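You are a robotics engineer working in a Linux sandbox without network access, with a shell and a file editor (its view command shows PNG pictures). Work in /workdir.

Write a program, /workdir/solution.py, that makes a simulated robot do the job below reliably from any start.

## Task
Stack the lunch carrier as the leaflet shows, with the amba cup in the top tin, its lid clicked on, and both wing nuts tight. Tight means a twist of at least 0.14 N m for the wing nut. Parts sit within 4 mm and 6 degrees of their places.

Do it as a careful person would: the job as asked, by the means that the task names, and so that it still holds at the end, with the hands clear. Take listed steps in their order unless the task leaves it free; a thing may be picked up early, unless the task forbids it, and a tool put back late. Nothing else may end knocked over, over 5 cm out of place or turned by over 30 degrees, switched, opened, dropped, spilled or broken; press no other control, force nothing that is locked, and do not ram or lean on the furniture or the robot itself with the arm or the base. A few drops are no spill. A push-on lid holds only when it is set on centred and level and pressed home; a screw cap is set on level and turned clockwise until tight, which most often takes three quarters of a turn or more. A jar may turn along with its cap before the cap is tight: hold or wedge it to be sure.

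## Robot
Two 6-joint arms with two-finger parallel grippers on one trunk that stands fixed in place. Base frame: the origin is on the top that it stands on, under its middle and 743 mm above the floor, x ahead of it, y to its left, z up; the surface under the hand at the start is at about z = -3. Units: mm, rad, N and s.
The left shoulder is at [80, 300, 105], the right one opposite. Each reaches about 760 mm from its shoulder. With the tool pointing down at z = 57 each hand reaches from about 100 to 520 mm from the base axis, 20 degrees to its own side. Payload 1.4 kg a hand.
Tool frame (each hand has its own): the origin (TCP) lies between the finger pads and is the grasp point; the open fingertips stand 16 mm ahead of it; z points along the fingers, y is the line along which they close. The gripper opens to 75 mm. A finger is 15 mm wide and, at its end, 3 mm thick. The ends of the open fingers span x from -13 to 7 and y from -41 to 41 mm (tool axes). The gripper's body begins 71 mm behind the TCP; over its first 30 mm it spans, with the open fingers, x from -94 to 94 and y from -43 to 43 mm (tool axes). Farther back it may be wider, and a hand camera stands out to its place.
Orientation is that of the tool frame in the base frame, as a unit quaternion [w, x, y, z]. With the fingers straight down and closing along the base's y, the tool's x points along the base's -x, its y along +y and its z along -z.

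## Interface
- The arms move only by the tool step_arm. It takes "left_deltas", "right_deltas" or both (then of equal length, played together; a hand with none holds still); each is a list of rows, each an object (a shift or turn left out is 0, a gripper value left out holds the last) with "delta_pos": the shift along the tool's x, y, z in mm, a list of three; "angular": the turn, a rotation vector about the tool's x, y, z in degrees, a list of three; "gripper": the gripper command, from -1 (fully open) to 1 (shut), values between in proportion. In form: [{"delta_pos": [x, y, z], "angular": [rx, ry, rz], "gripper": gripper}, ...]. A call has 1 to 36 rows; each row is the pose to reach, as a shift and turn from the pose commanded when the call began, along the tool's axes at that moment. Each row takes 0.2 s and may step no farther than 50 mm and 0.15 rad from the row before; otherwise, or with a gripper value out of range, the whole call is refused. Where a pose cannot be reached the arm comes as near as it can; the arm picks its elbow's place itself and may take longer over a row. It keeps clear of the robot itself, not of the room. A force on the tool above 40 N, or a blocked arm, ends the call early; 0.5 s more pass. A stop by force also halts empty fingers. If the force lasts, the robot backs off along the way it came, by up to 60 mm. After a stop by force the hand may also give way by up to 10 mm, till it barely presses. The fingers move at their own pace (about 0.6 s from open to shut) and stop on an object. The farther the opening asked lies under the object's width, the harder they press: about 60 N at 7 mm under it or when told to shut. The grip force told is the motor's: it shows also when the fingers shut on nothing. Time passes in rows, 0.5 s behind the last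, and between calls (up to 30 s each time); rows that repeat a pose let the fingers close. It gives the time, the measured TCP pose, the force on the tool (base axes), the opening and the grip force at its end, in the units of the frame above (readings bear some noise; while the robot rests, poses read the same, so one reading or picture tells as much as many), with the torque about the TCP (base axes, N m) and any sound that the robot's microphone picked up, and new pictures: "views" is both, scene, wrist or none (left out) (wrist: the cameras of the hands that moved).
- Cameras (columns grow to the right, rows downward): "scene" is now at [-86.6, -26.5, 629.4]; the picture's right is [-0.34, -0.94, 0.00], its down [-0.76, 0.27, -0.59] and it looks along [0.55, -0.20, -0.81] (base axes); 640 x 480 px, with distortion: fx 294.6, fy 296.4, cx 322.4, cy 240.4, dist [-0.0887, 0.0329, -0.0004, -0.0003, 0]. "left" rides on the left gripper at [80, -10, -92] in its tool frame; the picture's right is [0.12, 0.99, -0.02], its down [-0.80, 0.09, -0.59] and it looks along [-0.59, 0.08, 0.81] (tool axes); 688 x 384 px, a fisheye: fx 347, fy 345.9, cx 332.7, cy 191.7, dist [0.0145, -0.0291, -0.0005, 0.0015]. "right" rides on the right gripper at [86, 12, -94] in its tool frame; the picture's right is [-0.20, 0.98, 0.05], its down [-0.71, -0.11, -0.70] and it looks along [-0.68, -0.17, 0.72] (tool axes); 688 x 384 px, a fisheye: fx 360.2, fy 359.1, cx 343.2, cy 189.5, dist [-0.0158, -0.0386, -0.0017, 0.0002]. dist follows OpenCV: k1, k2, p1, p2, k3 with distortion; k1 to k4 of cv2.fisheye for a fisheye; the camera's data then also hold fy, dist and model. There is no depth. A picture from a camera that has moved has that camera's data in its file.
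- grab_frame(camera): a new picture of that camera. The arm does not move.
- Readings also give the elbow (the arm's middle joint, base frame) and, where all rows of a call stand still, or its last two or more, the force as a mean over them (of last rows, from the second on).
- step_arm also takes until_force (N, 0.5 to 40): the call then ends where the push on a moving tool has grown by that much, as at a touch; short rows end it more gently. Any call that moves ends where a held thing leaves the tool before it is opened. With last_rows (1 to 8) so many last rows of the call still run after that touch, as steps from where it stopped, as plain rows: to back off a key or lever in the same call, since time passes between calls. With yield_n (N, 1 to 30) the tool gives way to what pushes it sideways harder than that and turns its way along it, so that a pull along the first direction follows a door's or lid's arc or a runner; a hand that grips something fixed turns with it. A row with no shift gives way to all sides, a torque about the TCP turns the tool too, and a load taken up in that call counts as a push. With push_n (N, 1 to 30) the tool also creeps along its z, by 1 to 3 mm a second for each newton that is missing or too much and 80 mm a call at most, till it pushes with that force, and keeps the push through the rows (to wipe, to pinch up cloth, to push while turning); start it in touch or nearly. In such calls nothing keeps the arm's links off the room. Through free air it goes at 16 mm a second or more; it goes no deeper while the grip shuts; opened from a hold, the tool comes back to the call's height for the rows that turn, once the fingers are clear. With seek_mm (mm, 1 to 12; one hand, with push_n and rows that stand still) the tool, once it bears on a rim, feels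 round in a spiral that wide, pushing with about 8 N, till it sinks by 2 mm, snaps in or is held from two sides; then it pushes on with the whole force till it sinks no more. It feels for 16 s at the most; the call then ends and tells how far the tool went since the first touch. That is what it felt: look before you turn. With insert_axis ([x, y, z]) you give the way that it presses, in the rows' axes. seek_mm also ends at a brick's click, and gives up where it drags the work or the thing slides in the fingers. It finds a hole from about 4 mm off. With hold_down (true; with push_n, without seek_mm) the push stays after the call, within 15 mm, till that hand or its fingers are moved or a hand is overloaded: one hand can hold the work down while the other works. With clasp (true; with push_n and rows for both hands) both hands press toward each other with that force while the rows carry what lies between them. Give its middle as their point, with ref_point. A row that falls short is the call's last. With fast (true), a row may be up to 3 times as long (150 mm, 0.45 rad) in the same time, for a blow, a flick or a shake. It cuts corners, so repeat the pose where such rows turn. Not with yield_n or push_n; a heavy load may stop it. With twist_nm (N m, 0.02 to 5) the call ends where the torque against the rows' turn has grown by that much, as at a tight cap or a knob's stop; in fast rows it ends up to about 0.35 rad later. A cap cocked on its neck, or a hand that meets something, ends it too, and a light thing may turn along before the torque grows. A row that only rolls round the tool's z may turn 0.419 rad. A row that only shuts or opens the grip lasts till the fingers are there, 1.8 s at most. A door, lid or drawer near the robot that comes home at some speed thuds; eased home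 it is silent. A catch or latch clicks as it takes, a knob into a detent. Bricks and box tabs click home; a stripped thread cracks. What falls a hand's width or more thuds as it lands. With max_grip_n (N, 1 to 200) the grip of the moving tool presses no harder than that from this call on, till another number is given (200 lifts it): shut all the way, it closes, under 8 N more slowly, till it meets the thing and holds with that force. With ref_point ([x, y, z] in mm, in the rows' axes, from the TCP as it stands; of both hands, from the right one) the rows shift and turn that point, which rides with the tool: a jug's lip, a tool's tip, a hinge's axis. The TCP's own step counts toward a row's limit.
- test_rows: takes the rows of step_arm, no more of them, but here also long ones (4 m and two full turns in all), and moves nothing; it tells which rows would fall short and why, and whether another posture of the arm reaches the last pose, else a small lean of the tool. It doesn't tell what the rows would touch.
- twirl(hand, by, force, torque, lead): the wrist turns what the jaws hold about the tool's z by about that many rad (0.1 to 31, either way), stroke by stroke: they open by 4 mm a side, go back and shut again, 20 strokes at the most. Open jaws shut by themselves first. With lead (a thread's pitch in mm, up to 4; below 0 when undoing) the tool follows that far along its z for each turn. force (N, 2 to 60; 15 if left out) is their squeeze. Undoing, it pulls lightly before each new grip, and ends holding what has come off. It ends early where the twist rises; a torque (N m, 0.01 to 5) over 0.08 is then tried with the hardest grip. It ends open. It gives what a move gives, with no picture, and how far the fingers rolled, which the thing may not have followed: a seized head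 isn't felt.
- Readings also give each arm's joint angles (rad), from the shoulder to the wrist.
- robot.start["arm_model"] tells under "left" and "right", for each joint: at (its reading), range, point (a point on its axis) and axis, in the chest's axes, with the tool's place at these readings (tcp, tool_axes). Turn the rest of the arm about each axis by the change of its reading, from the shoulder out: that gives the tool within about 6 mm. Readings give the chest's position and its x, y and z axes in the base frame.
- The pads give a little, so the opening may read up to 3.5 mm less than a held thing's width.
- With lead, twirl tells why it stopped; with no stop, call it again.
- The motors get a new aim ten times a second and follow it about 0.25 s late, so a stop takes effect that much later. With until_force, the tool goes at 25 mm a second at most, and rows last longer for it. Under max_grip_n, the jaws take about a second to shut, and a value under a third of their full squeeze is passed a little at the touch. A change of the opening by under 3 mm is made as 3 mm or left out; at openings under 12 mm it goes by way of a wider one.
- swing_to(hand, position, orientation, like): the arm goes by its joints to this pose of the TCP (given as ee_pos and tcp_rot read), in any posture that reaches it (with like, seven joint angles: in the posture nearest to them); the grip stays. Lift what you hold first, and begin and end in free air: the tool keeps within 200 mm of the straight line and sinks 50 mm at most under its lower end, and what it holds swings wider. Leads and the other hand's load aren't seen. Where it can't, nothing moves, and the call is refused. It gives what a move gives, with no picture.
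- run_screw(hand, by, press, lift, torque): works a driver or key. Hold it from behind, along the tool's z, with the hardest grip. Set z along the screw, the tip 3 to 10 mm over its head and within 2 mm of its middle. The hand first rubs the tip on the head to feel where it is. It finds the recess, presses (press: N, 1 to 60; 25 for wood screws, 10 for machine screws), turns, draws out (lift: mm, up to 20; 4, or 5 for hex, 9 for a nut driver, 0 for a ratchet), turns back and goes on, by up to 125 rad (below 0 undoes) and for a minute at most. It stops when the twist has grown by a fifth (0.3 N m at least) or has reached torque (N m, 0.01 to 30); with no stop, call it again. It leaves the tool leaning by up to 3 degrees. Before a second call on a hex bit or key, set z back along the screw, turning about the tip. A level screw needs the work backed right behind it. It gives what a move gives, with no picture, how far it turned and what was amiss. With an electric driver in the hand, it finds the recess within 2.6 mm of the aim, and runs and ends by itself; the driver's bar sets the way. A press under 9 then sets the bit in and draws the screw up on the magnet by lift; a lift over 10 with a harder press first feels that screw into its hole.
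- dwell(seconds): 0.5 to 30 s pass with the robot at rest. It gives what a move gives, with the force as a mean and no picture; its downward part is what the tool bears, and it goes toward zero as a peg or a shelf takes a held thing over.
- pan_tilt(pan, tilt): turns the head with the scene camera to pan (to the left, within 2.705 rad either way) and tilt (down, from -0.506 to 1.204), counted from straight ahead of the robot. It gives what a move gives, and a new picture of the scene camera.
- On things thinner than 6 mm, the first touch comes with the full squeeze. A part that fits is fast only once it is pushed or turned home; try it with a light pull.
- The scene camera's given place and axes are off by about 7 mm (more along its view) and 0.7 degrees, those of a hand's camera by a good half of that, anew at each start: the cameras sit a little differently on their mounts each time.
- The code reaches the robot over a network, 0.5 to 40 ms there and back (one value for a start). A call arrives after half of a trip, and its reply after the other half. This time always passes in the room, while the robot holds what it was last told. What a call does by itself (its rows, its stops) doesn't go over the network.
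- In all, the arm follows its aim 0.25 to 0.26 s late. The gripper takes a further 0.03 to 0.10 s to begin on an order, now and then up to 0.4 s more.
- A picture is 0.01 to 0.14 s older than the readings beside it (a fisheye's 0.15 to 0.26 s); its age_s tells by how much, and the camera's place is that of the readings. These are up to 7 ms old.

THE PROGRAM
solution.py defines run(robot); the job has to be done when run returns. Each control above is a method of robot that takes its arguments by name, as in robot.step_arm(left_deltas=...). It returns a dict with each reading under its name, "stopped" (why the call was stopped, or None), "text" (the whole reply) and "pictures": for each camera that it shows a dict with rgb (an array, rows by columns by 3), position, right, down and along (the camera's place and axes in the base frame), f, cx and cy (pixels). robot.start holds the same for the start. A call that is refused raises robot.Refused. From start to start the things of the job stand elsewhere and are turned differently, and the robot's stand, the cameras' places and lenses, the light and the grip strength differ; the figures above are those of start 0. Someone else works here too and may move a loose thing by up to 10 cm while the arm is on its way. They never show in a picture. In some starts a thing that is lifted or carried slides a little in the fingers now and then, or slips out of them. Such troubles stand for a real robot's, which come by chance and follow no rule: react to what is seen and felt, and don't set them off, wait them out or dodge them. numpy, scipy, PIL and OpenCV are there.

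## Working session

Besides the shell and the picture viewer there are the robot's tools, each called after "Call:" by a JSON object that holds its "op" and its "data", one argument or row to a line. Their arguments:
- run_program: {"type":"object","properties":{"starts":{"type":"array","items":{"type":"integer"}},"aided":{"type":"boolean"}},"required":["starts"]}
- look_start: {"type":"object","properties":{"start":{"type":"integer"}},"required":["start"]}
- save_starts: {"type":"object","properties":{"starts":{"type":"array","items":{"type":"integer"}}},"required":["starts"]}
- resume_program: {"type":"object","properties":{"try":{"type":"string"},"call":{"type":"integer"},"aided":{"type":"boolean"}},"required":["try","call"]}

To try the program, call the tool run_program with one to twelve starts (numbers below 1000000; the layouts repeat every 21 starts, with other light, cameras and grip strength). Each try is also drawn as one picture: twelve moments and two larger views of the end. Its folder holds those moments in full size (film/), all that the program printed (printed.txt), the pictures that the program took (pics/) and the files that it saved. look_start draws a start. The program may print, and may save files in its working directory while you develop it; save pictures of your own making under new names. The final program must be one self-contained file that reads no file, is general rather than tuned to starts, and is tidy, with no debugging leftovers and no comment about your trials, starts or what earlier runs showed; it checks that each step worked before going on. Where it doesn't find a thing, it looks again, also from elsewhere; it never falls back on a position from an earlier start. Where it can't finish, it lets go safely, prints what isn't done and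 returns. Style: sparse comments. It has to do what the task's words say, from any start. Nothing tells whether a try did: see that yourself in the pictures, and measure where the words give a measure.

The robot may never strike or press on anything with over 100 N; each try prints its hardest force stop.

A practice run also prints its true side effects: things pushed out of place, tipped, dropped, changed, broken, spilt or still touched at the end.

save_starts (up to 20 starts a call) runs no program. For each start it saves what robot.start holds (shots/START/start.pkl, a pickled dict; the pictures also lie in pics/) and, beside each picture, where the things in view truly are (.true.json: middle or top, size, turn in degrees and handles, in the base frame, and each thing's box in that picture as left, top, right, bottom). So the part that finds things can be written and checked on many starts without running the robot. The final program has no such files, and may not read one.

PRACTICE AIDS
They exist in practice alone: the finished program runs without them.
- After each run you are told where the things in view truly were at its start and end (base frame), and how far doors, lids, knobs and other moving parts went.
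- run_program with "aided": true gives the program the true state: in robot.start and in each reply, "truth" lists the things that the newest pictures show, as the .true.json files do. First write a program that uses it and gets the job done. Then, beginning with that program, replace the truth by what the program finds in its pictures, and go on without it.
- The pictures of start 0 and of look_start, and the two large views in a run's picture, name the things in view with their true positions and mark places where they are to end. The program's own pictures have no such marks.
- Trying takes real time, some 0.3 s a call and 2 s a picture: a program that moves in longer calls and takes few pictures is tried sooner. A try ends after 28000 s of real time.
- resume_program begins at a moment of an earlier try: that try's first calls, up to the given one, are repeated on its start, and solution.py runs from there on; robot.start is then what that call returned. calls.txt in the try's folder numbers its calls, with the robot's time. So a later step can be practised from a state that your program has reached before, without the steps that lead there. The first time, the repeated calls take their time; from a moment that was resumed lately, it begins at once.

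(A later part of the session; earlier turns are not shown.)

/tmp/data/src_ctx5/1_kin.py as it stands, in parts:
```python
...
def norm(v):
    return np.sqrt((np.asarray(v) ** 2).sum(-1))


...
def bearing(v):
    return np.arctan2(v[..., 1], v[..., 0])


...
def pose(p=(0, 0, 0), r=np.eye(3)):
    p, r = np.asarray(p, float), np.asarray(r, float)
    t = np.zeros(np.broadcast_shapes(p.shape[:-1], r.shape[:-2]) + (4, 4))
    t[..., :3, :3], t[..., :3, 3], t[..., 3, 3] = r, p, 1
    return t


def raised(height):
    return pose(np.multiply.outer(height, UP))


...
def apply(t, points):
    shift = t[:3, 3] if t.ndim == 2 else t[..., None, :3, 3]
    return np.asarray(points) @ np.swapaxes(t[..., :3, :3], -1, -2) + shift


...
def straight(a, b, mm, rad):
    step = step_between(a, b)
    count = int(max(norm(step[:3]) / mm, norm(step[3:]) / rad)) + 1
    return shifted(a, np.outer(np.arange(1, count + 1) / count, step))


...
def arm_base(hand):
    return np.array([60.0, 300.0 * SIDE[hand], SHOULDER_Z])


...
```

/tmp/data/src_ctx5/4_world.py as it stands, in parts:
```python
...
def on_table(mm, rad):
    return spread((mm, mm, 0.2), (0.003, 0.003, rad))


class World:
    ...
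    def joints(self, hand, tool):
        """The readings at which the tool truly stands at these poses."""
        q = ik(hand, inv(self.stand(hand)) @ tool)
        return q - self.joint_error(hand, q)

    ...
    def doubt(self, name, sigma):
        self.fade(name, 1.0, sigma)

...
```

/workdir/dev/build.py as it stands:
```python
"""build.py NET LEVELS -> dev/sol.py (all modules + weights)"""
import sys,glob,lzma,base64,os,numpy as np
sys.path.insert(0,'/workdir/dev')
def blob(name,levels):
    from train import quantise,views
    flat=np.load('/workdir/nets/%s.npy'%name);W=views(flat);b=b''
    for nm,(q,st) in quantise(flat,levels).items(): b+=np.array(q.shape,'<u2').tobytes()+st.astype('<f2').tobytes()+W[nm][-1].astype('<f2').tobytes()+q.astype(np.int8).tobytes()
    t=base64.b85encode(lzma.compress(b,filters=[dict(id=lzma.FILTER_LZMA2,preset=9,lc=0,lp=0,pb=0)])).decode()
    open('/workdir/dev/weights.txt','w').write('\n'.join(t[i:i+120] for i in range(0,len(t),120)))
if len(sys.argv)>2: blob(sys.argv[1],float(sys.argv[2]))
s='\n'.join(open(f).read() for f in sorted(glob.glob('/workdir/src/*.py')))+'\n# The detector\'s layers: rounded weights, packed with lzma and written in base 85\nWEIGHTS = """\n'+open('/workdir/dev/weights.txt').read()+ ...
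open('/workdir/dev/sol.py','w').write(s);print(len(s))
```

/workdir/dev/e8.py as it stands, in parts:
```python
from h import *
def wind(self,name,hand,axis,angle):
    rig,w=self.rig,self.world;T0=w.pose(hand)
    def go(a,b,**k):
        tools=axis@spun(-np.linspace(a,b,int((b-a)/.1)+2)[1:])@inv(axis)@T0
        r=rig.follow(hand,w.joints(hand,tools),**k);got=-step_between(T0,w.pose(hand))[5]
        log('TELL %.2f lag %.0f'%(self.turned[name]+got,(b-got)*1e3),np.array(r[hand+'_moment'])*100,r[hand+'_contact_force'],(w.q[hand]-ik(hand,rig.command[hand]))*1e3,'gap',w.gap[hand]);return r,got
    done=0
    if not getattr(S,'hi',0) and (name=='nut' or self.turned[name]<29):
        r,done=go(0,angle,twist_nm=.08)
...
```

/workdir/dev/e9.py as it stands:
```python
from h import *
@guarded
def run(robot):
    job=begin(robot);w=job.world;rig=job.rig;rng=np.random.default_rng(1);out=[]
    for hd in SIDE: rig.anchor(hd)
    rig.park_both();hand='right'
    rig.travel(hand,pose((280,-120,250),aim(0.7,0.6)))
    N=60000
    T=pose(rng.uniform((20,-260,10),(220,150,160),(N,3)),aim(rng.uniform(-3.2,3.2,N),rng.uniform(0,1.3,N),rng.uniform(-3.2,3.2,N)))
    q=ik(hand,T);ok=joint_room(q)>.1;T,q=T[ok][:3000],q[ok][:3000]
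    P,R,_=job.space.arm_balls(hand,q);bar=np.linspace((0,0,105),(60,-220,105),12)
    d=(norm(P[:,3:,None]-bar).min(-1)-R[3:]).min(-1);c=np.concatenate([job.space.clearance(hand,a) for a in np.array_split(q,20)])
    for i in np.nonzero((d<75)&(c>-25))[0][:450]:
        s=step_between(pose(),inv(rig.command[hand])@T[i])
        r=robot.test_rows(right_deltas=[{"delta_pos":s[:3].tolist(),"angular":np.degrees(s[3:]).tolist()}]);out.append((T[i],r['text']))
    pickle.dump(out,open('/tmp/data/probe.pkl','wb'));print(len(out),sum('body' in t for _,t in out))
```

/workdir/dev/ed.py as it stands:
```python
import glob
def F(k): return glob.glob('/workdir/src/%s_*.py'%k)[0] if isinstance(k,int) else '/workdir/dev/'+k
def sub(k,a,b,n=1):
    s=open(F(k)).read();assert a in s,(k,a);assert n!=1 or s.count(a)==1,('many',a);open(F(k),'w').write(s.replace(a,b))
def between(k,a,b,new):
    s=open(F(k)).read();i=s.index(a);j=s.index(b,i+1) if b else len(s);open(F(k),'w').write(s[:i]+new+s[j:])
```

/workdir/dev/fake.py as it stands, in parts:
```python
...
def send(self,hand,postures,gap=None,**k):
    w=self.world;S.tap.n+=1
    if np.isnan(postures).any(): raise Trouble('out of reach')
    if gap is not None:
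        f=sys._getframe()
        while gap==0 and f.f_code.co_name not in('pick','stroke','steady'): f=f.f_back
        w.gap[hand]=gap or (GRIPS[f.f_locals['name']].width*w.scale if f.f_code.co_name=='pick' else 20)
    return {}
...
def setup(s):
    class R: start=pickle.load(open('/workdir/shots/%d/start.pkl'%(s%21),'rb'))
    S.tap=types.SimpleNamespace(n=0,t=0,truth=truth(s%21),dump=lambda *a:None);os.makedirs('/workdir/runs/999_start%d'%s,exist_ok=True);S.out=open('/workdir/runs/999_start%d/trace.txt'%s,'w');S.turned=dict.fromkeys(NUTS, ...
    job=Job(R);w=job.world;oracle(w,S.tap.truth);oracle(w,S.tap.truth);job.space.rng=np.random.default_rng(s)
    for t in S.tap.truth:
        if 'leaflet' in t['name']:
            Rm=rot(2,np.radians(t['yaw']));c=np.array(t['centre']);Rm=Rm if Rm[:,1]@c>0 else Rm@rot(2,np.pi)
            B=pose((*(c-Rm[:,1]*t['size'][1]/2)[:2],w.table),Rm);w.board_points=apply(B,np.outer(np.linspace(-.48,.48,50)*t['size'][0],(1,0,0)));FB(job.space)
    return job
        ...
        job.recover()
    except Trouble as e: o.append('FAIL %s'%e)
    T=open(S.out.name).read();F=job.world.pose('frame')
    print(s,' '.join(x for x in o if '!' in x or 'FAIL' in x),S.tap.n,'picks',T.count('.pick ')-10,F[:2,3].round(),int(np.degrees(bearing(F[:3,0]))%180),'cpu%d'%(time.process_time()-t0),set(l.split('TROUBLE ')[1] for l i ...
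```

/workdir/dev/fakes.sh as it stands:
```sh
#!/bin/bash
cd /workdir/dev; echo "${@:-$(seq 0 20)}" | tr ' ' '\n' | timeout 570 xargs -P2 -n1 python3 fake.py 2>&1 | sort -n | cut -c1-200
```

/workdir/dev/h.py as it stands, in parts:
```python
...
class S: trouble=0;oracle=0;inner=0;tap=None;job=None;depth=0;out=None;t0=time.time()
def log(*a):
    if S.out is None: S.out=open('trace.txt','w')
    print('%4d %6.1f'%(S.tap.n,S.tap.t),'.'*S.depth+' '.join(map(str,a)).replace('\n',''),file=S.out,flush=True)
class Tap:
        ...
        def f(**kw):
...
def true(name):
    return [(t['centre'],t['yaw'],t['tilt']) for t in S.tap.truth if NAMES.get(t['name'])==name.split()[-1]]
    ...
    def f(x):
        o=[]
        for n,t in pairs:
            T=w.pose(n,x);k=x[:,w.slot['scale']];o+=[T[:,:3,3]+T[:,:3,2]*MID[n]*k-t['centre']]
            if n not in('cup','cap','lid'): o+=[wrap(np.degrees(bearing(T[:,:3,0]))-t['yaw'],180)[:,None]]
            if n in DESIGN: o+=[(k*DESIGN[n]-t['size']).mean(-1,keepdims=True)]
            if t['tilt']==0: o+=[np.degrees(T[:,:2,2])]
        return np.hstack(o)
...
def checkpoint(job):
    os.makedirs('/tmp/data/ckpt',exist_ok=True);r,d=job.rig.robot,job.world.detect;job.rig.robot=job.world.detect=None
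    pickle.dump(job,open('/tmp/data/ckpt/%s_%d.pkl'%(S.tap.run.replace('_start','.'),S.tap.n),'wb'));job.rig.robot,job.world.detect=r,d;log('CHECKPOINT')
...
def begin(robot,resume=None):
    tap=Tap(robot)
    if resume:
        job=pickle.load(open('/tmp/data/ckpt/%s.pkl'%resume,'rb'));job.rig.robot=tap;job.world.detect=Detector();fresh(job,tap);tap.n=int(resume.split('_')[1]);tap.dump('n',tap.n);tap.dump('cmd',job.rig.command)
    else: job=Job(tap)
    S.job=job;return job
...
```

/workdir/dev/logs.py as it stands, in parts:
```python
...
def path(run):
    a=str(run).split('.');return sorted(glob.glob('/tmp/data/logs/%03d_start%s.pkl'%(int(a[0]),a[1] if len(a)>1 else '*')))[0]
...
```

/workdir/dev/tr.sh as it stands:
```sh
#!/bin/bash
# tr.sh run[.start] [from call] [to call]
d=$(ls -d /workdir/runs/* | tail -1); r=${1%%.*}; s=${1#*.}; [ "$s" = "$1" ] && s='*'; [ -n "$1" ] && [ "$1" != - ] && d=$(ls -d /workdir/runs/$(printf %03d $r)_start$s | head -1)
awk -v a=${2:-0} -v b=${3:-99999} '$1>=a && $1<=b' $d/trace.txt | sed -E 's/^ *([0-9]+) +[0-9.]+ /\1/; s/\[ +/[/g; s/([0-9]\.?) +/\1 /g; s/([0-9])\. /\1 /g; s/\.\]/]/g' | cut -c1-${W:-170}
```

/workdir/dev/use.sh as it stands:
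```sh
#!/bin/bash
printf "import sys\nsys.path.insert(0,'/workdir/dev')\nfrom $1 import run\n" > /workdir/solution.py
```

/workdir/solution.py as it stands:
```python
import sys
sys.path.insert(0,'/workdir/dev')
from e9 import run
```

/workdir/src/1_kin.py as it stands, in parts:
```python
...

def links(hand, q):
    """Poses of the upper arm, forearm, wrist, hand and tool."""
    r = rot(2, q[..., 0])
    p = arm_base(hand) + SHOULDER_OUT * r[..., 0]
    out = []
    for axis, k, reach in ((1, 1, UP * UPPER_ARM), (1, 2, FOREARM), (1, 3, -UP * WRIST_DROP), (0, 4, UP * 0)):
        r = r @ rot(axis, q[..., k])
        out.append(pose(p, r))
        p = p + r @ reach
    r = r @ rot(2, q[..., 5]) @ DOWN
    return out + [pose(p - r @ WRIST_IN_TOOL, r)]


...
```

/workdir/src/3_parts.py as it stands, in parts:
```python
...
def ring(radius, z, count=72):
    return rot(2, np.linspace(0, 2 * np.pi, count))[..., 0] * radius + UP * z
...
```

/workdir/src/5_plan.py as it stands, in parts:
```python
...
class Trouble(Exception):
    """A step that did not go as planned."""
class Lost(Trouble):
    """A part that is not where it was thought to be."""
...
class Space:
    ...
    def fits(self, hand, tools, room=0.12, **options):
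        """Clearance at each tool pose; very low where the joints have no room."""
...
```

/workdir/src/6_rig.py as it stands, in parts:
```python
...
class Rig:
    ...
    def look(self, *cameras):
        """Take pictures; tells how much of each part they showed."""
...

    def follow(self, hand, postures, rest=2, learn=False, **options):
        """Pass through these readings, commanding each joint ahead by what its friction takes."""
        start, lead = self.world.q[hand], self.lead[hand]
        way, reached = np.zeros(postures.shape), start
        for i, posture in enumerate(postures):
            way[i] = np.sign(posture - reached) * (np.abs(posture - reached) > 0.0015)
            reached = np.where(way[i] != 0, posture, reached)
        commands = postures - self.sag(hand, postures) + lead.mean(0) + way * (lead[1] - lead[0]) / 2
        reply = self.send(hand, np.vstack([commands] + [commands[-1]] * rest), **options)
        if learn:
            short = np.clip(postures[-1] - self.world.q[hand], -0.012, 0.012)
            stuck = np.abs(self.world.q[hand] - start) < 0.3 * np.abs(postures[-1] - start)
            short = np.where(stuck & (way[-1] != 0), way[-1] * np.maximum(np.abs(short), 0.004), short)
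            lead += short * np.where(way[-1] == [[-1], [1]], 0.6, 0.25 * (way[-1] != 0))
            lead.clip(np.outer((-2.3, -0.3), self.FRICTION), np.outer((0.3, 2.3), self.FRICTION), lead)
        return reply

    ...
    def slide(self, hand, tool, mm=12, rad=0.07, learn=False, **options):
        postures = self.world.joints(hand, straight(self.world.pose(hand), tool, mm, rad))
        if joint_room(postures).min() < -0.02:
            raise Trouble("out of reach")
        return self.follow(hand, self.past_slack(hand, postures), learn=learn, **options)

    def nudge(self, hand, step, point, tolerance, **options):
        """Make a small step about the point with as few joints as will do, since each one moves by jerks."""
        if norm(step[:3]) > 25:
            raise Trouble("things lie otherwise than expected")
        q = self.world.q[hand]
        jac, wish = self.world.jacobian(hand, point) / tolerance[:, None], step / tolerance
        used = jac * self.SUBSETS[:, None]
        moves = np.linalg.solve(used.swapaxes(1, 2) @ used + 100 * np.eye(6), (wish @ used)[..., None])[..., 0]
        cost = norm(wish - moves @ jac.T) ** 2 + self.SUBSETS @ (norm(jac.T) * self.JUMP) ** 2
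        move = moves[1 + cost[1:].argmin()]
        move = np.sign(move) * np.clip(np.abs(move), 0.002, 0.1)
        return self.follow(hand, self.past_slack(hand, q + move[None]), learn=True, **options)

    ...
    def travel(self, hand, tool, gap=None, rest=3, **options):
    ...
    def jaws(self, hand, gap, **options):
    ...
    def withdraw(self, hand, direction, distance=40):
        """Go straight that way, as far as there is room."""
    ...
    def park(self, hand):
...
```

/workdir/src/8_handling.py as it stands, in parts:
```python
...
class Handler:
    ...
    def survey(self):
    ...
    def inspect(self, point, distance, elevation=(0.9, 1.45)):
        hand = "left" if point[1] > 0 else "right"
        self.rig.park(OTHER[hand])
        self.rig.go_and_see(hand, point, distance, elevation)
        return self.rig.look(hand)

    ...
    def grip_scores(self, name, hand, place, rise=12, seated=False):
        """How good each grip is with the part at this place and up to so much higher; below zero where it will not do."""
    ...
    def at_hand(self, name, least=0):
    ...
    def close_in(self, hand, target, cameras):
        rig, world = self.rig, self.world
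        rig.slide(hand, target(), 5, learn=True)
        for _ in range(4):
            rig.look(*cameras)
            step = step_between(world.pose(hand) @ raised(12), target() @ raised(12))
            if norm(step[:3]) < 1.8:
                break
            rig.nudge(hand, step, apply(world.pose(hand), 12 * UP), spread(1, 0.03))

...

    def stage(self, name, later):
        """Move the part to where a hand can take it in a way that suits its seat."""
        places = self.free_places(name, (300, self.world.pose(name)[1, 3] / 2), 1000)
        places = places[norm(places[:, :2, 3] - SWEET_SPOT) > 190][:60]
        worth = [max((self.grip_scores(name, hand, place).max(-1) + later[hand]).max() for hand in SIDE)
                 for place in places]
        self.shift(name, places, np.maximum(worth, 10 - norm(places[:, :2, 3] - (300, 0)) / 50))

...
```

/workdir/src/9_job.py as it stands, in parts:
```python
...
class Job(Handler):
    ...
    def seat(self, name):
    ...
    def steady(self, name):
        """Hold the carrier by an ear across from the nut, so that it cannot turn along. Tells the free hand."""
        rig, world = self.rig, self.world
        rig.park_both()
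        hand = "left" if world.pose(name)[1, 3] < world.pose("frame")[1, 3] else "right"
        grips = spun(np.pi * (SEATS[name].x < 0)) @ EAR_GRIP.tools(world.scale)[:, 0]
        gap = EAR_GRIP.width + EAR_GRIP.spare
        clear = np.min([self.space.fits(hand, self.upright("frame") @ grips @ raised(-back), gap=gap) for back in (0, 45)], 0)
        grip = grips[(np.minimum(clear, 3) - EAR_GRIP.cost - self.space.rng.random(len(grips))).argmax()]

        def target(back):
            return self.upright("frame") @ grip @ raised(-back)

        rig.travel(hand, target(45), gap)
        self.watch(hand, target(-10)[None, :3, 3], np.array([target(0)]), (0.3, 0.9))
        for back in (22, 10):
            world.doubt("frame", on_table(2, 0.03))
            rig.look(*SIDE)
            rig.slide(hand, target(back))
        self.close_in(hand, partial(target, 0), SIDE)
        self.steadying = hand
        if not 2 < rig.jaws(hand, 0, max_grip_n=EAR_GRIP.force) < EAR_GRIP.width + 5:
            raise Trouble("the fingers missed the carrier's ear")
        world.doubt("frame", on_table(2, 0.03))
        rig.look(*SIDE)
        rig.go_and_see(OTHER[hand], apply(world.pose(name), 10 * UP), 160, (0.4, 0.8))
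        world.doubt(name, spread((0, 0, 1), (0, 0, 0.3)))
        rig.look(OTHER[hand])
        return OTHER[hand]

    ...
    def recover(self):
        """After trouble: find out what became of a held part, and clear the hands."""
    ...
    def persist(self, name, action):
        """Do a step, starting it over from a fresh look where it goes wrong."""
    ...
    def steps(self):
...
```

```bash
cd /workdir/dev; python3 - <<'EOF'
from ed import *
sub(8,'''    def stage(self, name, later):
        """Move the part to where a hand can take it in a way that suits its seat."""
''','''    def drag(self, name):
        """Draw a low part that no grip reaches into the open, with shut fingertips on or behind it."""
        rig, world = self.rig, self.world
        behind, height = (18, 4) if name in NUTS else (-12, 9)
        hand, ways = nearer_hand(world.pose(name)[:3, 3]), ring(1.0, 0, 17)[1:, None]

        def spot():
            return apply(world.pose(name), 8 * UP) * (1, 1, 0) + (world.table + height) * UP

        axes = aim(bearing(spot() - arm_base(hand)), np.arange(0.2, 1.15, 0.04)[:, None], np.array([0, 1.5, -1.5]))
        tips = pose(-behind * ways, axes.reshape(-1, 3, 3)) @ raised(-16)
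        clear = np.min([self.space.fits(hand, pose(spot() + step) @ tips, 0.06, gap=0, skip=(name,))
                        for step in (25 * UP, 0 * UP, 45 * ways, 90 * ways)], 0)
        gain = [self.grip_scores(name, hand, pose(90 * way[0]) @ world.pose(name)).max() for way in ways]
        score = np.where(clear > 0, np.minimum(clear, 6) + np.c_[gain], -1)
        if score.max() < 0:
            raise Lost("the %s is out of reach" % name)
        way, tip = np.unravel_index(score.argmax(), score.shape)

        def target(above):
            return pose(spot() + above * UP) @ tips[way, tip]

        rig.park(OTHER[hand])
        rig.jaws(hand, 0, max_grip_n=20)
        rig.travel(hand, target(25))
        world.doubt(name, on_table(4, 0.05))
        if rig.look(hand)[name] < 0.6:
            raise Lost("the %s is not to be seen" % name)
        self.close_in(hand, partial(target, 12), (hand,))
        start = target(-7)
        rig.slide(hand, start, 4)
        rig.slide(hand, pose(90 * ways[way, 0]) @ start, 6, start=start)
        world.lay(name, world.pose(name)[:3, 3] + 85 * ways[way, 0], bearing(world.pose(name)[:3, 0]), 25, 1)
        rig.withdraw(hand, UP)
        self.inspect(spot(), 200)

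    def stage(self, name, later):
        """Move the part to where a hand can take it in a way that suits its seat."""
        if name in NUTS + ("cap",) and not self.at_hand(name):
            return self.drag(name)
''')
sub(6,'''learn=False, **options):
        postures = self.world.joints(hand, straight(self.world.pose(hand), tool, mm, rad))''','''learn=False, start=None):
        postures = self.world.joints(hand, straight(self.world.pose(hand) if start is None else start, tool, mm, rad))''')
sub(6,'learn=learn, **options)','learn=learn)')
sub(6,'tolerance, **options):','tolerance):')
sub(6,'learn=True, **options)','learn=True)')
sub(8,'hand = "left" if point[1] > 0 else "right"','hand = nearer_hand(point)')
sub(9,'hand = "left" if world.pose(name)[1, 3] < world.pose("frame")[1, 3] else "right"','hand = nearer_hand((world.pose("frame") - world.pose(name))[:3, 3])')
sub(1,'''def links(''','''def nearer_hand(point):
    return "left" if point[1] > 0 else "right"


def links(''')
sub(8,'''        rig.slide(hand, target(), 5, learn=True)
''','''        if norm((target() - world.pose(hand))[:3, 3]) > 35:
            raise Trouble("things lie otherwise than expected")
        rig.slide(hand, target(), 5, learn=True)
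''')
open('e8.py','w').write('''from h import *
@guarded
def run(robot):
    S.oracle=os.path.exists('/tmp/data/ORACLE');job=begin(robot);w=job.world
    job.survey()
    for text,name,action in job.steps():
        S.focus=(name,'frame');S.trouble=0;job.persist(name,action);checkpoint(job);log('DONE',text,true(name),true('frame'));print('%s%d%s'%(name[:2],S.tap.n,'!'*S.trouble),end=' ')
    job.recover()
''')
EOF
python3 build.py; ./use.sh e8; ./fakes.sh 3; cat train.py | head -90
```

```text
401282
                          ~~~~~~~~~~~^^^^^^^^^^^^^
                     ^^^^^^^^
           ~^^^^^^^^^^^^^
           ~^^^^^^^^^^^^^
           ~^^^^^^^^^^^^^
           ~^^^^^^^^^^^^^
           ~^^^^^^^^^^^^^
           ~^^^^^^^^^^^^^
           ~^^^^^^^^^^^^^
           ~~~~~~~~~^^^^^^
    hand = self.take(name, self.seat_scores(name))
    n=S.tap.n;S.trouble=0;job.persist(name,action);o.append('%s%d%s'%(name[:2],S.tap.n-n,'!'*S.trouble))
    return action()
    return self.drag(name)
    rig.jaws(hand, 0, max_grip_n=20)
    self.send(hand, ik(hand, self.command[hand])[None].repeat(2, 0), gap, **options)
    self.stack("cap")
    self.stage(name, later)
    try: r=f(self,*a,**k)
    try: r=f(self,*a,**k)
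    try: r=f(self,*a,**k)
    try: r=f(self,*a,**k)
    try: r=f(self,*a,**k)
    try: r=f(self,*a,**k)
    try: r=f(self,*a,**k)
    while gap==0 and f.f_code.co_name not in('pick','stroke','steady'): f=f.f_back
    ~~~~~~~~^^^^^^^^^^^^^^^^^^^^^^^^
    ~~~~~~~~~^^^^^^^^^^^^^^^^^^^^^^^^^^^^^^^^^^^^^^^^^^^^^^^^^^^^^^^^^^^^^^^^^^^^^^^
    ~~~~~~~~~~^^^^^^^
    ~~~~~~~~~~^^^^^^^^^^^^^
  File "/workdir/dev/fake.py", line 16, in send
  File "/workdir/dev/fake.py", line 54, in <module>
  File "/workdir/dev/h.py", line 56, in g
  File "/workdir/dev/h.py", line 56, in g
  File "/workdir/dev/h.py", line 56, in g
  File "/workdir/dev/h.py", line 56, in g
  File "/workdir/dev/h.py", line 56, in g
  File "/workdir/dev/h.py", line 56, in g
  File "/workdir/dev/h.py", line 56, in g
  File "/workdir/dev/sol.py", line 1066, in jaws
  File "/workdir/dev/sol.py", line 1384, in drag
  File "/workdir/dev/sol.py", line 1400, in stage
  File "/workdir/dev/sol.py", line 1416, in take
  File "/workdir/dev/sol.py", line 1617, in stack
  File "/workdir/dev/sol.py", line 1659, in close_cup
  File "/workdir/dev/sol.py", line 1804, in persist
AttributeError: 'NoneType' object has no attribute 'f_code'
Traceback (most recent call last):
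import os;os.environ['OPENBLAS_NUM_THREADS']='1'
import sys,glob,pickle,time,cv2,multiprocessing as mp
from net import *
from scipy.spatial import cKDTree
cv2.setNumThreads(1)
WD=float(os.environ.get("WD",.2));EVERY=float(os.environ.get("EVERY",240))
MH=int(os.environ.get('MH',1));OW=float(os.environ.get('OW',1))
BN=int(os.environ.get('BN',0));HL=float(os.environ.get('HL',1));MB=8 if BN else 4
N=192;n=N//4;CELL=np.stack(np.meshgrid(np.arange(n),np.arange(n)),-1).reshape(-1,2)*4+1.5
PW=np.array([1.5,1.5,1.5,1.5,1.5,2,1,1.5,2,2,1,1,2,2,2,2.5,1.5,2.5,.25,.5,.3])
def targets(K,C):
    t=np.zeros((n*n,NO),F4);w=np.ones((n*n,NO),F4);w[:,NP:]=.3;O=[np.zeros((0,5))]
    K=K[(K[:,3]>.1)&(K[:,1:3]>-25).all(1)&(K[:,1:3]<N+25).all(1)]
    for c in np.unique(K[:,0]).astype(int):
        k=K[K[:,0]==c];sg=np.clip(.12*k[:,4],2.2,7);v=k[:,None,1:3]-CELL;d=np.sqrt((v*v).sum(-1));pos=(k[:,3]>.35)&(k[:,1:3]>-1).all(1)&(k[:,1:3]<N).all(1)
        if (~pos).any(): w[(d[~pos]<np.where(k[:,3]==.25,np.maximum(k[:,4],8),2.6*sg)[~pos,None]).any(0),c]=0
        if pos.any():
            v,d,sg=v[pos],d[pos],sg[pos];i=d.argmin(0);a=np.arange(n*n);dd=d[i,a];s=sg[i];t[:,c]=np.exp(-np.maximum(dd-1.2,0)**2/2/s**2);m=dd<2.5*s;w[m,c]=(2.2/s[m])**1.3
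            j=np.nonzero(dd<np.maximum(4.2,1.2*s))[0];O.append(np.c_[j,np.full(len(j),c),v[i[j],j],1.6/np.maximum(np.bincount(i[j])[i[j]],3)])
    if len(C)>1:
        ins=((C[:,1:3]>-40)&(C[:,1:3]<N+40)).all(1);j=np.nonzero((C[:-1,4]>0)&(C[:-1,0]==C[1:,0])&(ins[:-1]|ins[1:])&(C[:-1,3]+C[1:,3]>0))[0]
        for c in np.unique(C[j,0]).astype(int):
            i=j[C[j,0]==c];a=C[i,1:3];e=C[i+1,1:3]-a;L=np.linalg.norm(e,axis=1)+1e-6;m=np.minimum(L//2+1,40).astype(int);r=np.repeat(np.arange(len(i)),m)
            P=a[r]+e[r]*((np.arange(len(r))-np.repeat(np.cumsum(m)-m,m)+.5)/m[r])[:,None];d,q=cKDTree(P).query(CELL,distance_upper_bound=7);x=np.nonzero(d<7)[0];q=q[x];u=(e/L[:,None])[r[q]]
            v=P[q]-CELL[x];al=(v*u).sum(1);v-=u*np.clip(al,-1.2,1.2)[:,None];d=np.linalg.norm(v,axis=1);good=(C[i,3]+C[i+1,3]==2)[r[q]]
            t[x,NP+c]=np.exp(-np.maximum(d-1,0)**2/2/1.9**2);w[x[~good],NP+c]=0;g=good&(d<3.3);O.append(np.c_[x[g],np.full(g.sum(),NP+c),v[g],np.full(g.sum(),.05)])
    return t,w,np.concatenate(O)
class Feed:
    def __init__(s,seed,real):
        s.rng=np.random.default_rng(seed);s.real=real;s.buf=[];s.t=0;z=s.rng.normal(size=(600,600,3)).astype(F4);s.noise=[]
        for b in(.01,.5,.8,1.2):
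            for mono in(0,.6,1.5):
                x=cv2.GaussianBlur(z+mono*z[::-1,::-1,:1],(0,0),b);s.noise.append(x/x.std())
    def fill(s):
        rng=s.rng;U=rng.uniform
        if time.time()>s.t: s.files=[glob.glob('/tmp/data/%s/*.lab'%d) for d in('syn','real')];s.t=time.time()+120
        real=len(s.files[1])>0 and rng.random()<s.real;f=s.files[int(real)];f=f[rng.integers(len(f))]
        try: K,C=pickle.load(open(f,'rb'));im=np.load(f[:-3]+'npy')
        except Exception: return
        H,W=im.shape[:2];mean=im[::4,::4].mean();vis=K[(K[:,3]>.35)&(K[:,1:3]>0).all(1)&(K[:,1:3]<[W,H]).all(1)]
        for _ in range(3):
            if len(vis) and rng.random()<.85: p=PW[vis[:,0].astype(int)]*np.clip(vis[:,4]/8,.6,2);c=vis[rng.choice(len(vis),p=p/p.sum()),1:3]+U(-75,75,2)
            else: c=U(0,1,2)*[W,H]
            c=np.clip(c,70,[W-70,H-70]);z=np.exp(U(-.25,.25));a=(np.pi if W==688 else 0)+(rng.normal()*.2 if rng.random()<.75 or W==640 else U(0,6.3))
            A=z*np.array([[np.cos(a),-np.sin(a)],[np.sin(a),np.cos(a)]])*[rng.choice([-1,1]),1]
            if rng.random()<.3: A=np.diag([rng.choice([-1.,1]),-1 if W==688 else 1]);z=1
            b=(N-1)/2-A@c
            if z==1: b=b.round()
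            x=cv2.warpAffine(im,np.c_[A,b],(N,N),flags=cv2.INTER_CUBIC).astype(F4);q=.5 if real else 1
            sat=U(1-.4*q,1.2);x=cv2.transform(x/F4(mean),((sat*np.eye(3)+(1-sat)/3+rng.normal(size=(3,3))*.015)*np.exp(rng.normal(size=(3,1))*.045)).astype(F4))
            x=cv2.pow(np.maximum(x,0),float(np.exp(rng.normal()*.16*q)));x*=cv2.resize(np.exp(rng.normal(size=(5,5))*U(0,.14*q)).astype(F4),(N,N),interpolation=cv2.INTER_CUBIC)[...,None]
            m=mean*np.exp(rng.normal()*.2*q);hz=U(0,.12*q);x=(x*F4(1-hz)+F4(hz))*F4(m)
            if not real or rng.random()<.4: x=cv2.GaussianBlur(x,(0,0),U(.25,1.2*q+.1))
            if not real or rng.random()<.5: i,j=rng.integers(400,size=2);x+=s.noise[rng.integers(12)][i:i+N,j:j+N]*F4(U(.6,2.3)**2*q)
            if rng.random()<.5*q: x+=(x-cv2.GaussianBlur(x,(0,0),U(.8,1.8)))*F4(U(0,1))
            x=np.clip(x,0,255).astype(np.uint8);k=K.copy();k[:,1:3]=K[:,1:3]@A.T+b;k[:,4]*=z;cc=C.copy();cc[:,1:3]=C[:,1:3]@A.T+b
            s.buf.append((x,m*np.exp(rng.normal()*.08),k,cc))
    def get(s):
        while len(s.buf)<200: s.fill()
        x,m,k,c=s.buf.pop(s.rng.integers(len(s.buf)));return (2*np.sqrt(x.astype(F4)/F4(m+5))-2,*targets(k,c))
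def ns(g):
    x=g/(np.linalg.norm(g)+1e-9);tr=x.shape[0]>x.shape[1]
    if tr: x=x.T
    for _ in range(5): a=x@x.T;x=3.4445*x+(-4.775*a+2.0315*a@a)@x
    return x.T if tr else x
def quantise(flat,levels):
    """-> integer codes and one step per column"""
    out={}
    for nm,w in views(flat).items():
        st=(np.sqrt((w[:-1]**2).mean(0))/(levels*(1 if w.size>9000 else 4))+1e-5).astype(np.float16);out[nm]=(np.clip(np.round(w[:-1]/st),-127,127),st)
    return out
def work(i,arrs,name,secs,lr0,real,t0,levels):
    flat,mom,var=[np.frombuffer(a,F4) for a in arrs];loc=flat.copy();net=Net(loc,BN);feed=Feed([i,int(t0)],real);g=np.zeros(SIZE,F4);D=views(g);W=views(flat);M=views(mom);V=views(var);acc=np.zeros(8);step=0;last=time.time();gn=None
    while (x:=(time.time()-t0)/secs)<1:
        loc[:]=flat;g[:]=0;B=2 if x<.15 else 4 if x<.75 else 6
        if levels:
            for nm,(q,st) in quantise(loc,levels).items(): net.W[nm][:-1]=q*st
        for _ in range(B*4//MB):
            im,t,w,O=zip(*[feed.get() for _ in range(MB)]);o=net.forward(np.stack(im));t=np.concatenate(t);w=np.concatenate(w);O=np.concatenate([a+[k*n*n,0,0,0,0] for k,a in enumerate(O)])
            p=1/(1+np.exp(-np.clip(o,-20,20)));e=p-t;dh=w*e*(np.abs(e)+.08)*F4(2.5);cell,cls=O[:,0].astype(int),O[:,1].astype(int);y=net.offsets(cell,cls)
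            er=y[:,:2]*3-O[:,2:4];r=np.sqrt((er*er).sum(1)+.02);b=np.exp(np.clip(y[:,2],-3,3));ww=O[:,4]/np.clip(b,.35,3)**.5
            do=np.c_[ww[:,None]*er/r[:,None]*1.5,O[:,4]*np.clip(1-r/b,-4,1)*.4];net.backward(dh,cell,cls,(OW*do).astype(F4),D);pt=cls<NP;l=w*e*e
            acc+=[l[:,:NP].sum(),(w*t*t)[:,:NP].sum(),l[:,NP:].sum(),(w*t*t)[:,NP:].sum(),(r*O[:,4])[pt].sum(),O[pt,4].sum(),r[~pt].sum(),(~pt).sum()]
        step+=1;g/=B;nr=np.linalg.norm(g);gn=nr if gn is None else .97*gn+.03*min(nr,3*gn);g*=min(1,1.5*gn/nr)/gn;lr=lr0*min(1,step/100,(1-x)/.7+.01);mom*=.93;mom+=.07*g;var*=.99;var+=.01*g*g
        for nm,w in W.items():
            ad=M[nm]/(np.sqrt(V[nm]/(1-.99**(2*step)))+1e-8)
            if MH or nm not in('heat','off'): ad[:-1]=ns(.93*M[nm][:-1]+.07*D[nm][:-1])*(.2*max(w.shape)**.5)
            w[:-1]*=1-lr*(WD if nm not in("heat","off","h") else WD/5);ad[-1]*=2 if BN else .5;ad*=HL if nm in('heat','off','h') else 1;w-=F4(lr)*ad
        if i==0 and time.time()>last+EVERY: last=time.time();print('%.2f step %d heat %.3f curve %.3f pt %.2f cv %.2f'%(x,step,*(acc[::2]/acc[1::2])),flush=True);acc[:]=0;np.save('/workdir/nets/'+name+'_raw',flat);np.save('/workdir/nets/'+name,net.folded() if BN else flat)
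    if i==0: np.save('/workdir/nets/'+name+'_raw',flat);np.save('/workdir/nets/'+name,net.folded() if BN else flat)
```

```bash
cd /workdir/dev; python3 - <<'EOF'
from ed import *
sub('fake.py',"'steady')","'steady','drag')")
sub('fake.py',"=='pick' else 20)","=='pick' else 20*(f.f_code.co_name!='drag'))")
sub('fake.py',"    except Trouble as e: o.append('FAIL %s'%e)","    except Trouble as e: o.append('FAIL %s'%e)\n    except Exception: o.append('FAIL '+' '.join([l for l in traceback.format_exc().split('\\n') if l and not l.startswith('    ')][-2:]))")
EOF
python3 build.py c 12; ./fakes.sh 3; cat ../train_c.log
```

```text
401237
3  794 picks 2 [292.  60.] 89 cpu32 
0.14 step 2606 heat 0.703 curve 0.430 pt 2.15 cv 0.96
0.29 step 2982 heat 0.679 curve 0.381 pt 2.13 cv 0.94
```

```bash
cd /workdir/dev; touch /tmp/data/ORACLE; echo 1900 > /tmp/data/LIMIT; rm -rf ../runs/999*; sed -i 's#/workdir/runs/999_start#/tmp/data/fake/999_start#g' fake.py; sed -i 's#ls -d /workdir/runs/\$(printf#ls -d {/workdir/runs,/tmp/data/fake}/$(printf#; s#_start\$s | head#_start$s 2>/dev/null | head#' tr.sh; df -h /tmp | tail -1; cat ../solution.py
```

```text
/dev/vda        252G   15G   67G  18% /
import sys
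sys.path.insert(0,'/workdir/dev')
from e8 import run
```

Call:
{"op": "run_program", "data": {
  "starts": [24,26,39,23,28,38,31,40],
  "aided": true
}}

```text
start 24: the program ran to its end; ended at 2100 s after 1616 calls; force stops 0; side effects: none; picture: runs/029_start24/film.png
truly, at the start (base frame, mm): carrier frame middle [440.0, -236.0, 98.0], turned -106.0 degrees; red stew tin middle [460.0, -409.0, 13.0], turned 99.0 degrees; green dolma tin middle [384.0, -39.0, 13.0], turned -110.0 degrees; blue rice tin middle [472.0, 162.0, 13.0], turned 23.0 degrees; cream salad tin middle [138.0, 70.0, 13.0], turned -75.0 degrees; amba cup middle [347.0, -517.0, 4.0], turned 157.0 degrees; steel carrier lid middle [250.0, -122.0, 6.0], turned -96.0 degrees; carrier handle middle [244.0, -325.0, 16.0], turned 107.0 degrees; yellow cup lid middle [655.0, -697.0, -4.0], turned 33.0 degrees; wing nut middle [622.0, -646.0, -3.0], turned 176.0 degrees; wing nut middle [625.0, -437.0, -3.0], turned 27.0 degrees; peg block middle [504.0, -576.0, 12.0], turned -53.0 degrees
truly, at the end (base frame, mm): carrier frame middle [314.0, 88.0, 98.0], turned -88.0 degrees; red stew tin middle [315.0, 88.0, 19.0], turned -87.0 degrees; green dolma tin middle [314.0, 88.0, 60.0], turned -87.0 degrees; blue rice tin middle [314.0, 89.0, 101.0], turned 93.0 degrees; cream salad tin middle [314.0, 88.0, 141.0], turned -87.0 degrees; steel carrier lid middle [315.0, 90.0, 172.0], turned -42.0 degrees; carrier handle middle [314.0, 89.0, 212.0], turned 92.0 degrees; wing nut middle [317.0, 22.0, 202.0], turned 96.0 degrees; wing nut middle [312.0, 154.0, 202.0], turned -35.0 degrees; peg block middle [504.0, -576.0, 12.0], turned -53.0 degrees
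fr44 re129 gr194 bl251 cr303 cu359 ca534! li568 ha609 nu709 nu1086 se1246!! se1610 calls 1616 cpu 179 real 4246

start 26: the program ran to its end; ended at 1898 s after 1442 calls; force stops 0; side effects: none; picture: runs/029_start26/film.png
truly, at the start (base frame, mm): carrier frame middle [409.0, 74.0, 101.0], turned 157.0 degrees; red stew tin middle [209.0, 331.0, 16.0], turned -90.0 degrees; green dolma tin middle [404.0, -112.0, 16.0], turned 85.0 degrees; blue rice tin middle [212.0, 165.0, 16.0], turned 27.0 degrees; cream salad tin middle [384.0, 457.0, 16.0], turned -68.0 degrees; amba cup middle [546.0, -292.0, 7.0], turned 160.0 degrees; steel carrier lid middle [450.0, 240.0, 8.0], turned -126.0 degrees; carrier handle middle [546.0, 439.0, 19.0], turned -155.0 degrees; yellow cup lid middle [377.0, -378.0, -2.0], turned -106.0 degrees; wing nut middle [281.0, -230.0, 0.0], turned 149.0 degrees; wing nut middle [546.0, -192.0, 0.0], turned 106.0 degrees; peg block middle [478.0, -265.0, 15.0], turned -113.0 degrees; lunch carrier leaflet middle [626.0, 66.0, 126.0], turned -87.0 degrees
truly, at the end (base frame, mm): carrier frame middle [314.0, 1.0, 101.0], turned 85.0 degrees; red stew tin middle [314.0, 1.0, 22.0], turned 86.0 degrees; green dolma tin middle [313.0, 1.0, 63.0], turned 86.0 degrees; blue rice tin middle [314.0, 1.0, 103.0], turned 86.0 degrees; cream salad tin middle [314.0, 0.0, 144.0], turned -94.0 degrees; steel carrier lid middle [315.0, 1.0, 175.0], turned 140.0 degrees; carrier handle middle [314.0, 2.0, 214.0], turned 86.0 degrees; wing nut middle [319.0, 67.0, 205.0], turned 88.0 degrees; peg block middle [478.0, -265.0, 15.0], turned -113.0 degrees
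fr42 re118 gr189 bl242 cr299 cu337 ca402! li478! ha527 nu563 nu944 se1031!!! se1436 calls 1442 cpu 156 real 4212

start 39: the program ran to its end; ended at 201 s after 105 calls; force stops 0; side effects: none; picture: runs/029_start39/film.png
truly, at the start (base frame, mm): carrier frame middle [379.0, -228.0, 112.0], turned -107.0 degrees; red stew tin middle [441.0, 173.0, 23.0], turned -149.0 degrees; green dolma tin middle [415.0, -15.0, 23.0], turned -32.0 degrees; blue rice tin middle [131.0, 121.0, 23.0], turned 107.0 degrees; cream salad tin middle [192.0, -61.0, 23.0], turned 132.0 degrees; amba cup middle [154.0, -652.0, 13.0], turned -72.0 degrees; steel carrier lid middle [203.0, -498.0, 15.0], turned 169.0 degrees; carrier handle middle [414.0, -480.0, 26.0], turned 104.0 degrees; yellow cup lid middle [298.0, -619.0, 4.0], turned 39.0 degrees; wing nut middle [544.0, -589.0, 6.0], turned -69.0 degrees; wing nut middle [505.0, -666.0, 6.0], turned 79.0 degrees; peg block middle [425.0, -653.0, 22.0], turned -106.0 degrees
truly, at the end (base frame, mm): carrier frame middle [406.0, -171.0, 132.0], turned -97.0 degrees; green dolma tin middle [416.0, -14.0, 23.0], turned -30.0 degrees; blue rice tin middle [131.0, 121.0, 23.0], turned 107.0 degrees; cream salad tin middle [192.0, -61.0, 23.0], turned 132.0 degrees; amba cup middle [154.0, -652.0, 13.0], turned -72.0 degrees; steel carrier lid middle [203.0, -498.0, 15.0], turned 169.0 degrees; carrier handle middle [414.0, -480.0, 26.0], turned 104.0 degrees; yellow cup lid middle [298.0, -619.0, 4.0], turned 39.0 degrees; wing nut middle [544.0, -589.0, 6.0], turned -69.0 degrees; wing nut middle [505.0, -666.0, 6.0], turned 79.0 degrees; lunch carrier leaflet middle [636.0, -199.0, 132.0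], turned -84.0 degrees; peg block middle [425.0, -653.0, 22.0], turned -106.0 degrees
  File "/workdir/dev/sol.py", line 1358, in shift
  File "/workdir/dev/h.py", line 56, in g
  File "/workdir/dev/sol.py", line 1279, in pick
sol.Trouble: the frame lies otherwise than expected
calls 105 cpu 25 real 213

start 23: the program ran to its end; ended at 2027 s after 1585 calls; force stops 0; side effects: none; picture: runs/029_start23/film.png
truly, at the start (base frame, mm): carrier frame middle [363.0, 53.0, 94.0], turned 138.0 degrees; red stew tin middle [666.0, 464.0, 13.0], turned -147.0 degrees; green dolma tin middle [371.0, 286.0, 13.0], turned 178.0 degrees; blue rice tin middle [353.0, -160.0, 13.0], turned -134.0 degrees; cream salad tin middle [543.0, 234.0, 13.0], turned -139.0 degrees; amba cup middle [263.0, 115.0, 4.0], turned -59.0 degrees; steel carrier lid middle [233.0, -93.0, 6.0], turned -77.0 degrees; carrier handle middle [411.0, 455.0, 16.0], turned -135.0 degrees; yellow cup lid middle [192.0, 51.0, -4.0], turned 117.0 degrees; wing nut middle [48.0, -71.0, -2.0], turned 77.0 degrees; wing nut middle [196.0, -190.0, -2.0], turned -59.0 degrees; peg block middle [281.0, -349.0, 2.0], turned -127.0 degrees; lunch carrier leaflet middle [579.0, -110.0, 127.0], turned -121.0 degrees
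truly, at the end (base frame, mm): carrier frame middle [373.0, 24.0, 94.0], turned 93.0 degrees; red stew tin middle [373.0, 25.0, 19.0], turned 93.0 degrees; green dolma tin middle [373.0, 24.0, 58.0], turned 93.0 degrees; blue rice tin middle [373.0, 24.0, 96.0], turned -86.0 degrees; cream salad tin middle [373.0, 24.0, 135.0], turned 93.0 degrees; steel carrier lid middle [373.0, 25.0, 165.0], turned -99.0 degrees; carrier handle middle [373.0, 24.0, 202.0], turned -87.0 degrees; wing nut middle [371.0, 87.0, 193.0], turned 42.0 degrees; peg block middle [281.0, -349.0, 2.0], turned -127.0 degrees
fr44 re196! gr258 bl325 cr379 cu419 ca495 li535 ha583 nu719!!!! nu1104 se1176 se1579 calls 1585 cpu 186 real 4214

start 28: the program ran to its end; ended at 2037 s after 1601 calls; force stops 0; side effects: none; picture: runs/029_start28/film.png
truly, at the start (base frame, mm): carrier frame middle [239.0, 315.0, 105.0], turned 64.0 degrees; red stew tin middle [358.0, 150.0, 20.0], turned -56.0 degrees; green dolma tin middle [2.0, 449.0, 20.0], turned 161.0 degrees; blue rice tin middle [-19.0, 650.0, 20.0], turned 64.0 degrees; cream salad tin middle [286.0, 557.0, 20.0], turned -65.0 degrees; amba cup middle [137.0, -65.0, 10.0], turned -21.0 degrees; steel carrier lid middle [67.0, 143.0, 12.0], turned -79.0 degrees; carrier handle middle [175.0, 791.0, 22.0], turned 124.0 degrees; yellow cup lid middle [260.0, -189.0, 2.0], turned 158.0 degrees; wing nut middle [268.0, 169.0, 3.0], turned 19.0 degrees; wing nut middle [276.0, -11.0, 3.0], turned 64.0 degrees; lunch carrier leaflet middle [547.0, 337.0, 134.0], turned -80.0 degrees; peg block middle [398.0, -93.0, 19.0], turned -55.0 degrees; myrtle sprig middle [445.0, -702.0, 92.0], turned -79.0 degrees
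truly, at the end (base frame, mm): carrier frame middle [272.0, 39.0, 105.0], turned 91.0 degrees; red stew tin middle [271.0, 39.0, 25.0], turned -88.0 degrees; green dolma tin middle [272.0, 40.0, 67.0], turned -88.0 degrees; blue rice tin middle [272.0, 40.0, 108.0], turned -88.0 degrees; cream salad tin middle [271.0, 39.0, 149.0], turned -88.0 degrees; steel carrier lid middle [270.0, 41.0, 181.0], turned -136.0 degrees; carrier handle middle [271.0, 39.0, 221.0], turned 91.0 degrees; wing nut middle [270.0, 106.0, 211.0], turned -67.0 degrees; wing nut middle [273.0, -28.0, 211.0], turned -25.0 degrees; myrtle sprig middle [445.0, -702.0, 92.0], turned -79.0 degrees; red candle middle [298.0, -729.0, 49.0], turned -79.0 degrees; red candle middle [308.0, -779.0, 49.0], turned -79.0 degrees; lunch carrier leaflet middle [547.0, 337.0, 134.0], turned -80.0 degrees; myrtle sprig middle [460.0, -775.0, 92.0], turned -79.0 degrees; candle block middle [313.0, -805.0, 11.0], turned -79.0 degrees; yellow candle middle [318.0, -830.0, 49.0], turned -79.0 degrees
fr73 re141 gr206 bl282 cr349 cu392 ca468! li546!! ha598 nu697 nu1120 se1156 se1595 calls 1601 cpu 181 real 4360

start 38: the program ran to its end; ended at 514 s after 410 calls; force stops 0; side effects: none; picture: runs/029_start38/film.png
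truly, at the start (base frame, mm): carrier frame middle [412.0, -134.0, 103.0], turned -5.0 degrees; red stew tin middle [392.0, 98.0, 19.0], turned -28.0 degrees; green dolma tin middle [195.0, -8.0, 19.0], turned -98.0 degrees; blue rice tin middle [455.0, 280.0, 19.0], turned 76.0 degrees; cream salad tin middle [455.0, -333.0, 19.0], turned -126.0 degrees; amba cup middle [307.0, -595.0, 10.0], turned -158.0 degrees; steel carrier lid middle [271.0, 203.0, 12.0], turned -107.0 degrees; carrier handle middle [238.0, -362.0, 22.0], turned 62.0 degrees; yellow cup lid middle [674.0, -505.0, 2.0], turned -111.0 degrees; wing nut middle [384.0, -618.0, 4.0], turned -74.0 degrees; wing nut middle [406.0, -549.0, 4.0], turned -129.0 degrees; peg block middle [472.0, -475.0, 8.0], turned -37.0 degrees; lunch carrier leaflet middle [663.0, -197.0, 121.0], turned -90.0 degrees
truly, at the end (base frame, mm): carrier frame middle [324.0, -55.0, 103.0], turned 96.0 degrees; red stew tin middle [324.0, -56.0, 25.0], turned 96.0 degrees; green dolma tin middle [324.0, -56.0, 65.0], turned -84.0 degrees; blue rice tin middle [325.0, -56.0, 105.0], turned 95.0 degrees; cream salad tin middle [325.0, -55.0, 145.0], turned -84.0 degrees; amba cup middle [325.0, -54.0, 143.0], turned 36.0 degrees; steel carrier lid middle [271.0, 203.0, 12.0], turned -107.0 degrees; carrier handle middle [238.0, -362.0, 22.0], turned 62.0 degrees; yellow cup lid middle [674.0, -505.0, 2.0], turned -111.0 degrees; wing nut middle [384.0, -618.0, 4.0], turned -74.0 degrees; wing nut middle [406.0, -549.0, 4.0], turned -129.0 degrees; peg block middle [472.0, -475.0, 8.0], turned -37.0 degrees
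fr47 re122 gr182 bl237 cr301 cu344   File "/workdir/dev/sol.py", line 1400, in stage
  File "/workdir/dev/h.py", line 56, in g
  File "/workdir/dev/sol.py", line 1377, in drag
sol.Lost: the cap is out of reach
calls 410 cpu 70 real 692

start 31: the program ran to its end; ended at 329 s after 199 calls; force stops 1, the hardest at 46 N; side effects: tiffin rice on the floor; picture: runs/029_start31/film.png
truly, at the start (base frame, mm): carrier frame middle [248.0, 143.0, 104.0], turned 61.0 degrees; red stew tin middle [203.0, 373.0, 21.0], turned -82.0 degrees; green dolma tin middle [379.0, 405.0, 21.0], turned -101.0 degrees; blue rice tin middle [396.0, -18.0, 21.0], turned 130.0 degrees; cream salad tin middle [123.0, -59.0, 21.0], turned -87.0 degrees; amba cup middle [295.0, -200.0, 12.0], turned 105.0 degrees; steel carrier lid middle [30.0, 512.0, 13.0], turned -2.0 degrees; carrier handle middle [311.0, 597.0, 23.0], turned -57.0 degrees; yellow cup lid middle [378.0, -329.0, 3.0], turned -159.0 degrees; wing nut middle [300.0, -261.0, 5.0], turned -38.0 degrees; wing nut middle [425.0, -118.0, 5.0], turned -176.0 degrees; peg block middle [429.0, -181.0, 9.0], turned -37.0 degrees; lunch carrier leaflet middle [572.0, 226.0, 142.0], turned -89.0 degrees
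truly, at the end (base frame, mm): carrier frame middle [326.0, 8.0, 104.0], turned 92.0 degrees; red stew tin middle [373.0, 472.0, 21.0], turned -9.0 degrees; green dolma tin middle [433.0, 384.0, 21.0], turned -113.0 degrees; blue rice tin middle [309.0, -602.0, -719.0], turned -178.0 degrees; cream salad tin middle [123.0, -59.0, 21.0], turned -87.0 degrees; amba cup middle [295.0, -200.0, 12.0], turned 105.0 degrees; steel carrier lid middle [30.0, 512.0, 13.0], turned -2.0 degrees; carrier handle middle [311.0, 597.0, 23.0], turned -57.0 degrees; yellow cup lid middle [378.0, -329.0, 3.0], turned -159.0 degrees; wing nut middle [300.0, -261.0, 5.0], turned -38.0 degrees; wing nut middle [425.0, -118.0, 5.0], turned -176.0 degrees; lunch carrier leaflet middle [586.0, 220.0, 142.0], turned -92.0 degrees; myrtle sprig middle [345.0, -852.0, 107.0], turned -87.0 degrees; red candle middle [196.0, -861.0, 54.0], turned -87.0 degrees
fr86!   File "/workdir/dev/sol.py", line 1414, in take
  File "/workdir/dev/h.py", line 56, in g
  File "/workdir/dev/sol.py", line 1287, in pick
sol.Trouble: the fingers missed the red
calls 199 cpu 74 real 419

start 40: the program ran to its end; ended at 1781 s after 1391 calls; force stops 0; side effects: none; picture: runs/029_start40/film.png
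truly, at the start (base frame, mm): carrier frame middle [485.0, 141.0, 107.0], turned 145.0 degrees; red stew tin middle [372.0, 427.0, 22.0], turned -159.0 degrees; green dolma tin middle [209.0, 230.0, 22.0], turned -43.0 degrees; blue rice tin middle [617.0, 641.0, 22.0], turned 82.0 degrees; cream salad tin middle [145.0, -94.0, 22.0], turned -85.0 degrees; amba cup middle [578.0, -166.0, 13.0], turned 13.0 degrees; steel carrier lid middle [545.0, 391.0, 14.0], turned 78.0 degrees; carrier handle middle [455.0, -51.0, 25.0], turned 5.0 degrees; yellow cup lid middle [155.0, 93.0, 4.0], turned 42.0 degrees; wing nut middle [158.0, 81.0, 15.0], turned 60.0 degrees; wing nut middle [330.0, -279.0, 6.0], turned 89.0 degrees; peg block middle [479.0, -221.0, 10.0], turned -78.0 degrees
truly, at the end (base frame, mm): carrier frame middle [315.0, 24.0, 107.0], turned 86.0 degrees; red stew tin middle [314.0, 24.0, 28.0], turned 86.0 degrees; green dolma tin middle [315.0, 23.0, 69.0], turned -94.0 degrees; blue rice tin middle [315.0, 24.0, 110.0], turned -93.0 degrees; cream salad tin middle [315.0, 24.0, 151.0], turned -93.0 degrees; steel carrier lid middle [315.0, 24.0, 182.0], turned 69.0 degrees; carrier handle middle [315.0, 24.0, 221.0], turned 87.0 degrees; wing nut middle [320.0, 90.0, 212.0], turned 175.0 degrees; myrtle sprig middle [241.0, -843.0, 102.0], turned -99.0 degrees; red candle middle [94.0, -814.0, 56.0], turned -99.0 degrees; peg block middle [479.0, -221.0, 10.0], turned -78.0 degrees; myrtle sprig middle [229.0, -921.0, 102.0], turned -99.0 degrees
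fr42 re104 gr169 bl244 cr291 cu334 ca419 li475 ha524 nu580 nu959 se995 se1385 calls 1391 cpu 156 real 3957
```

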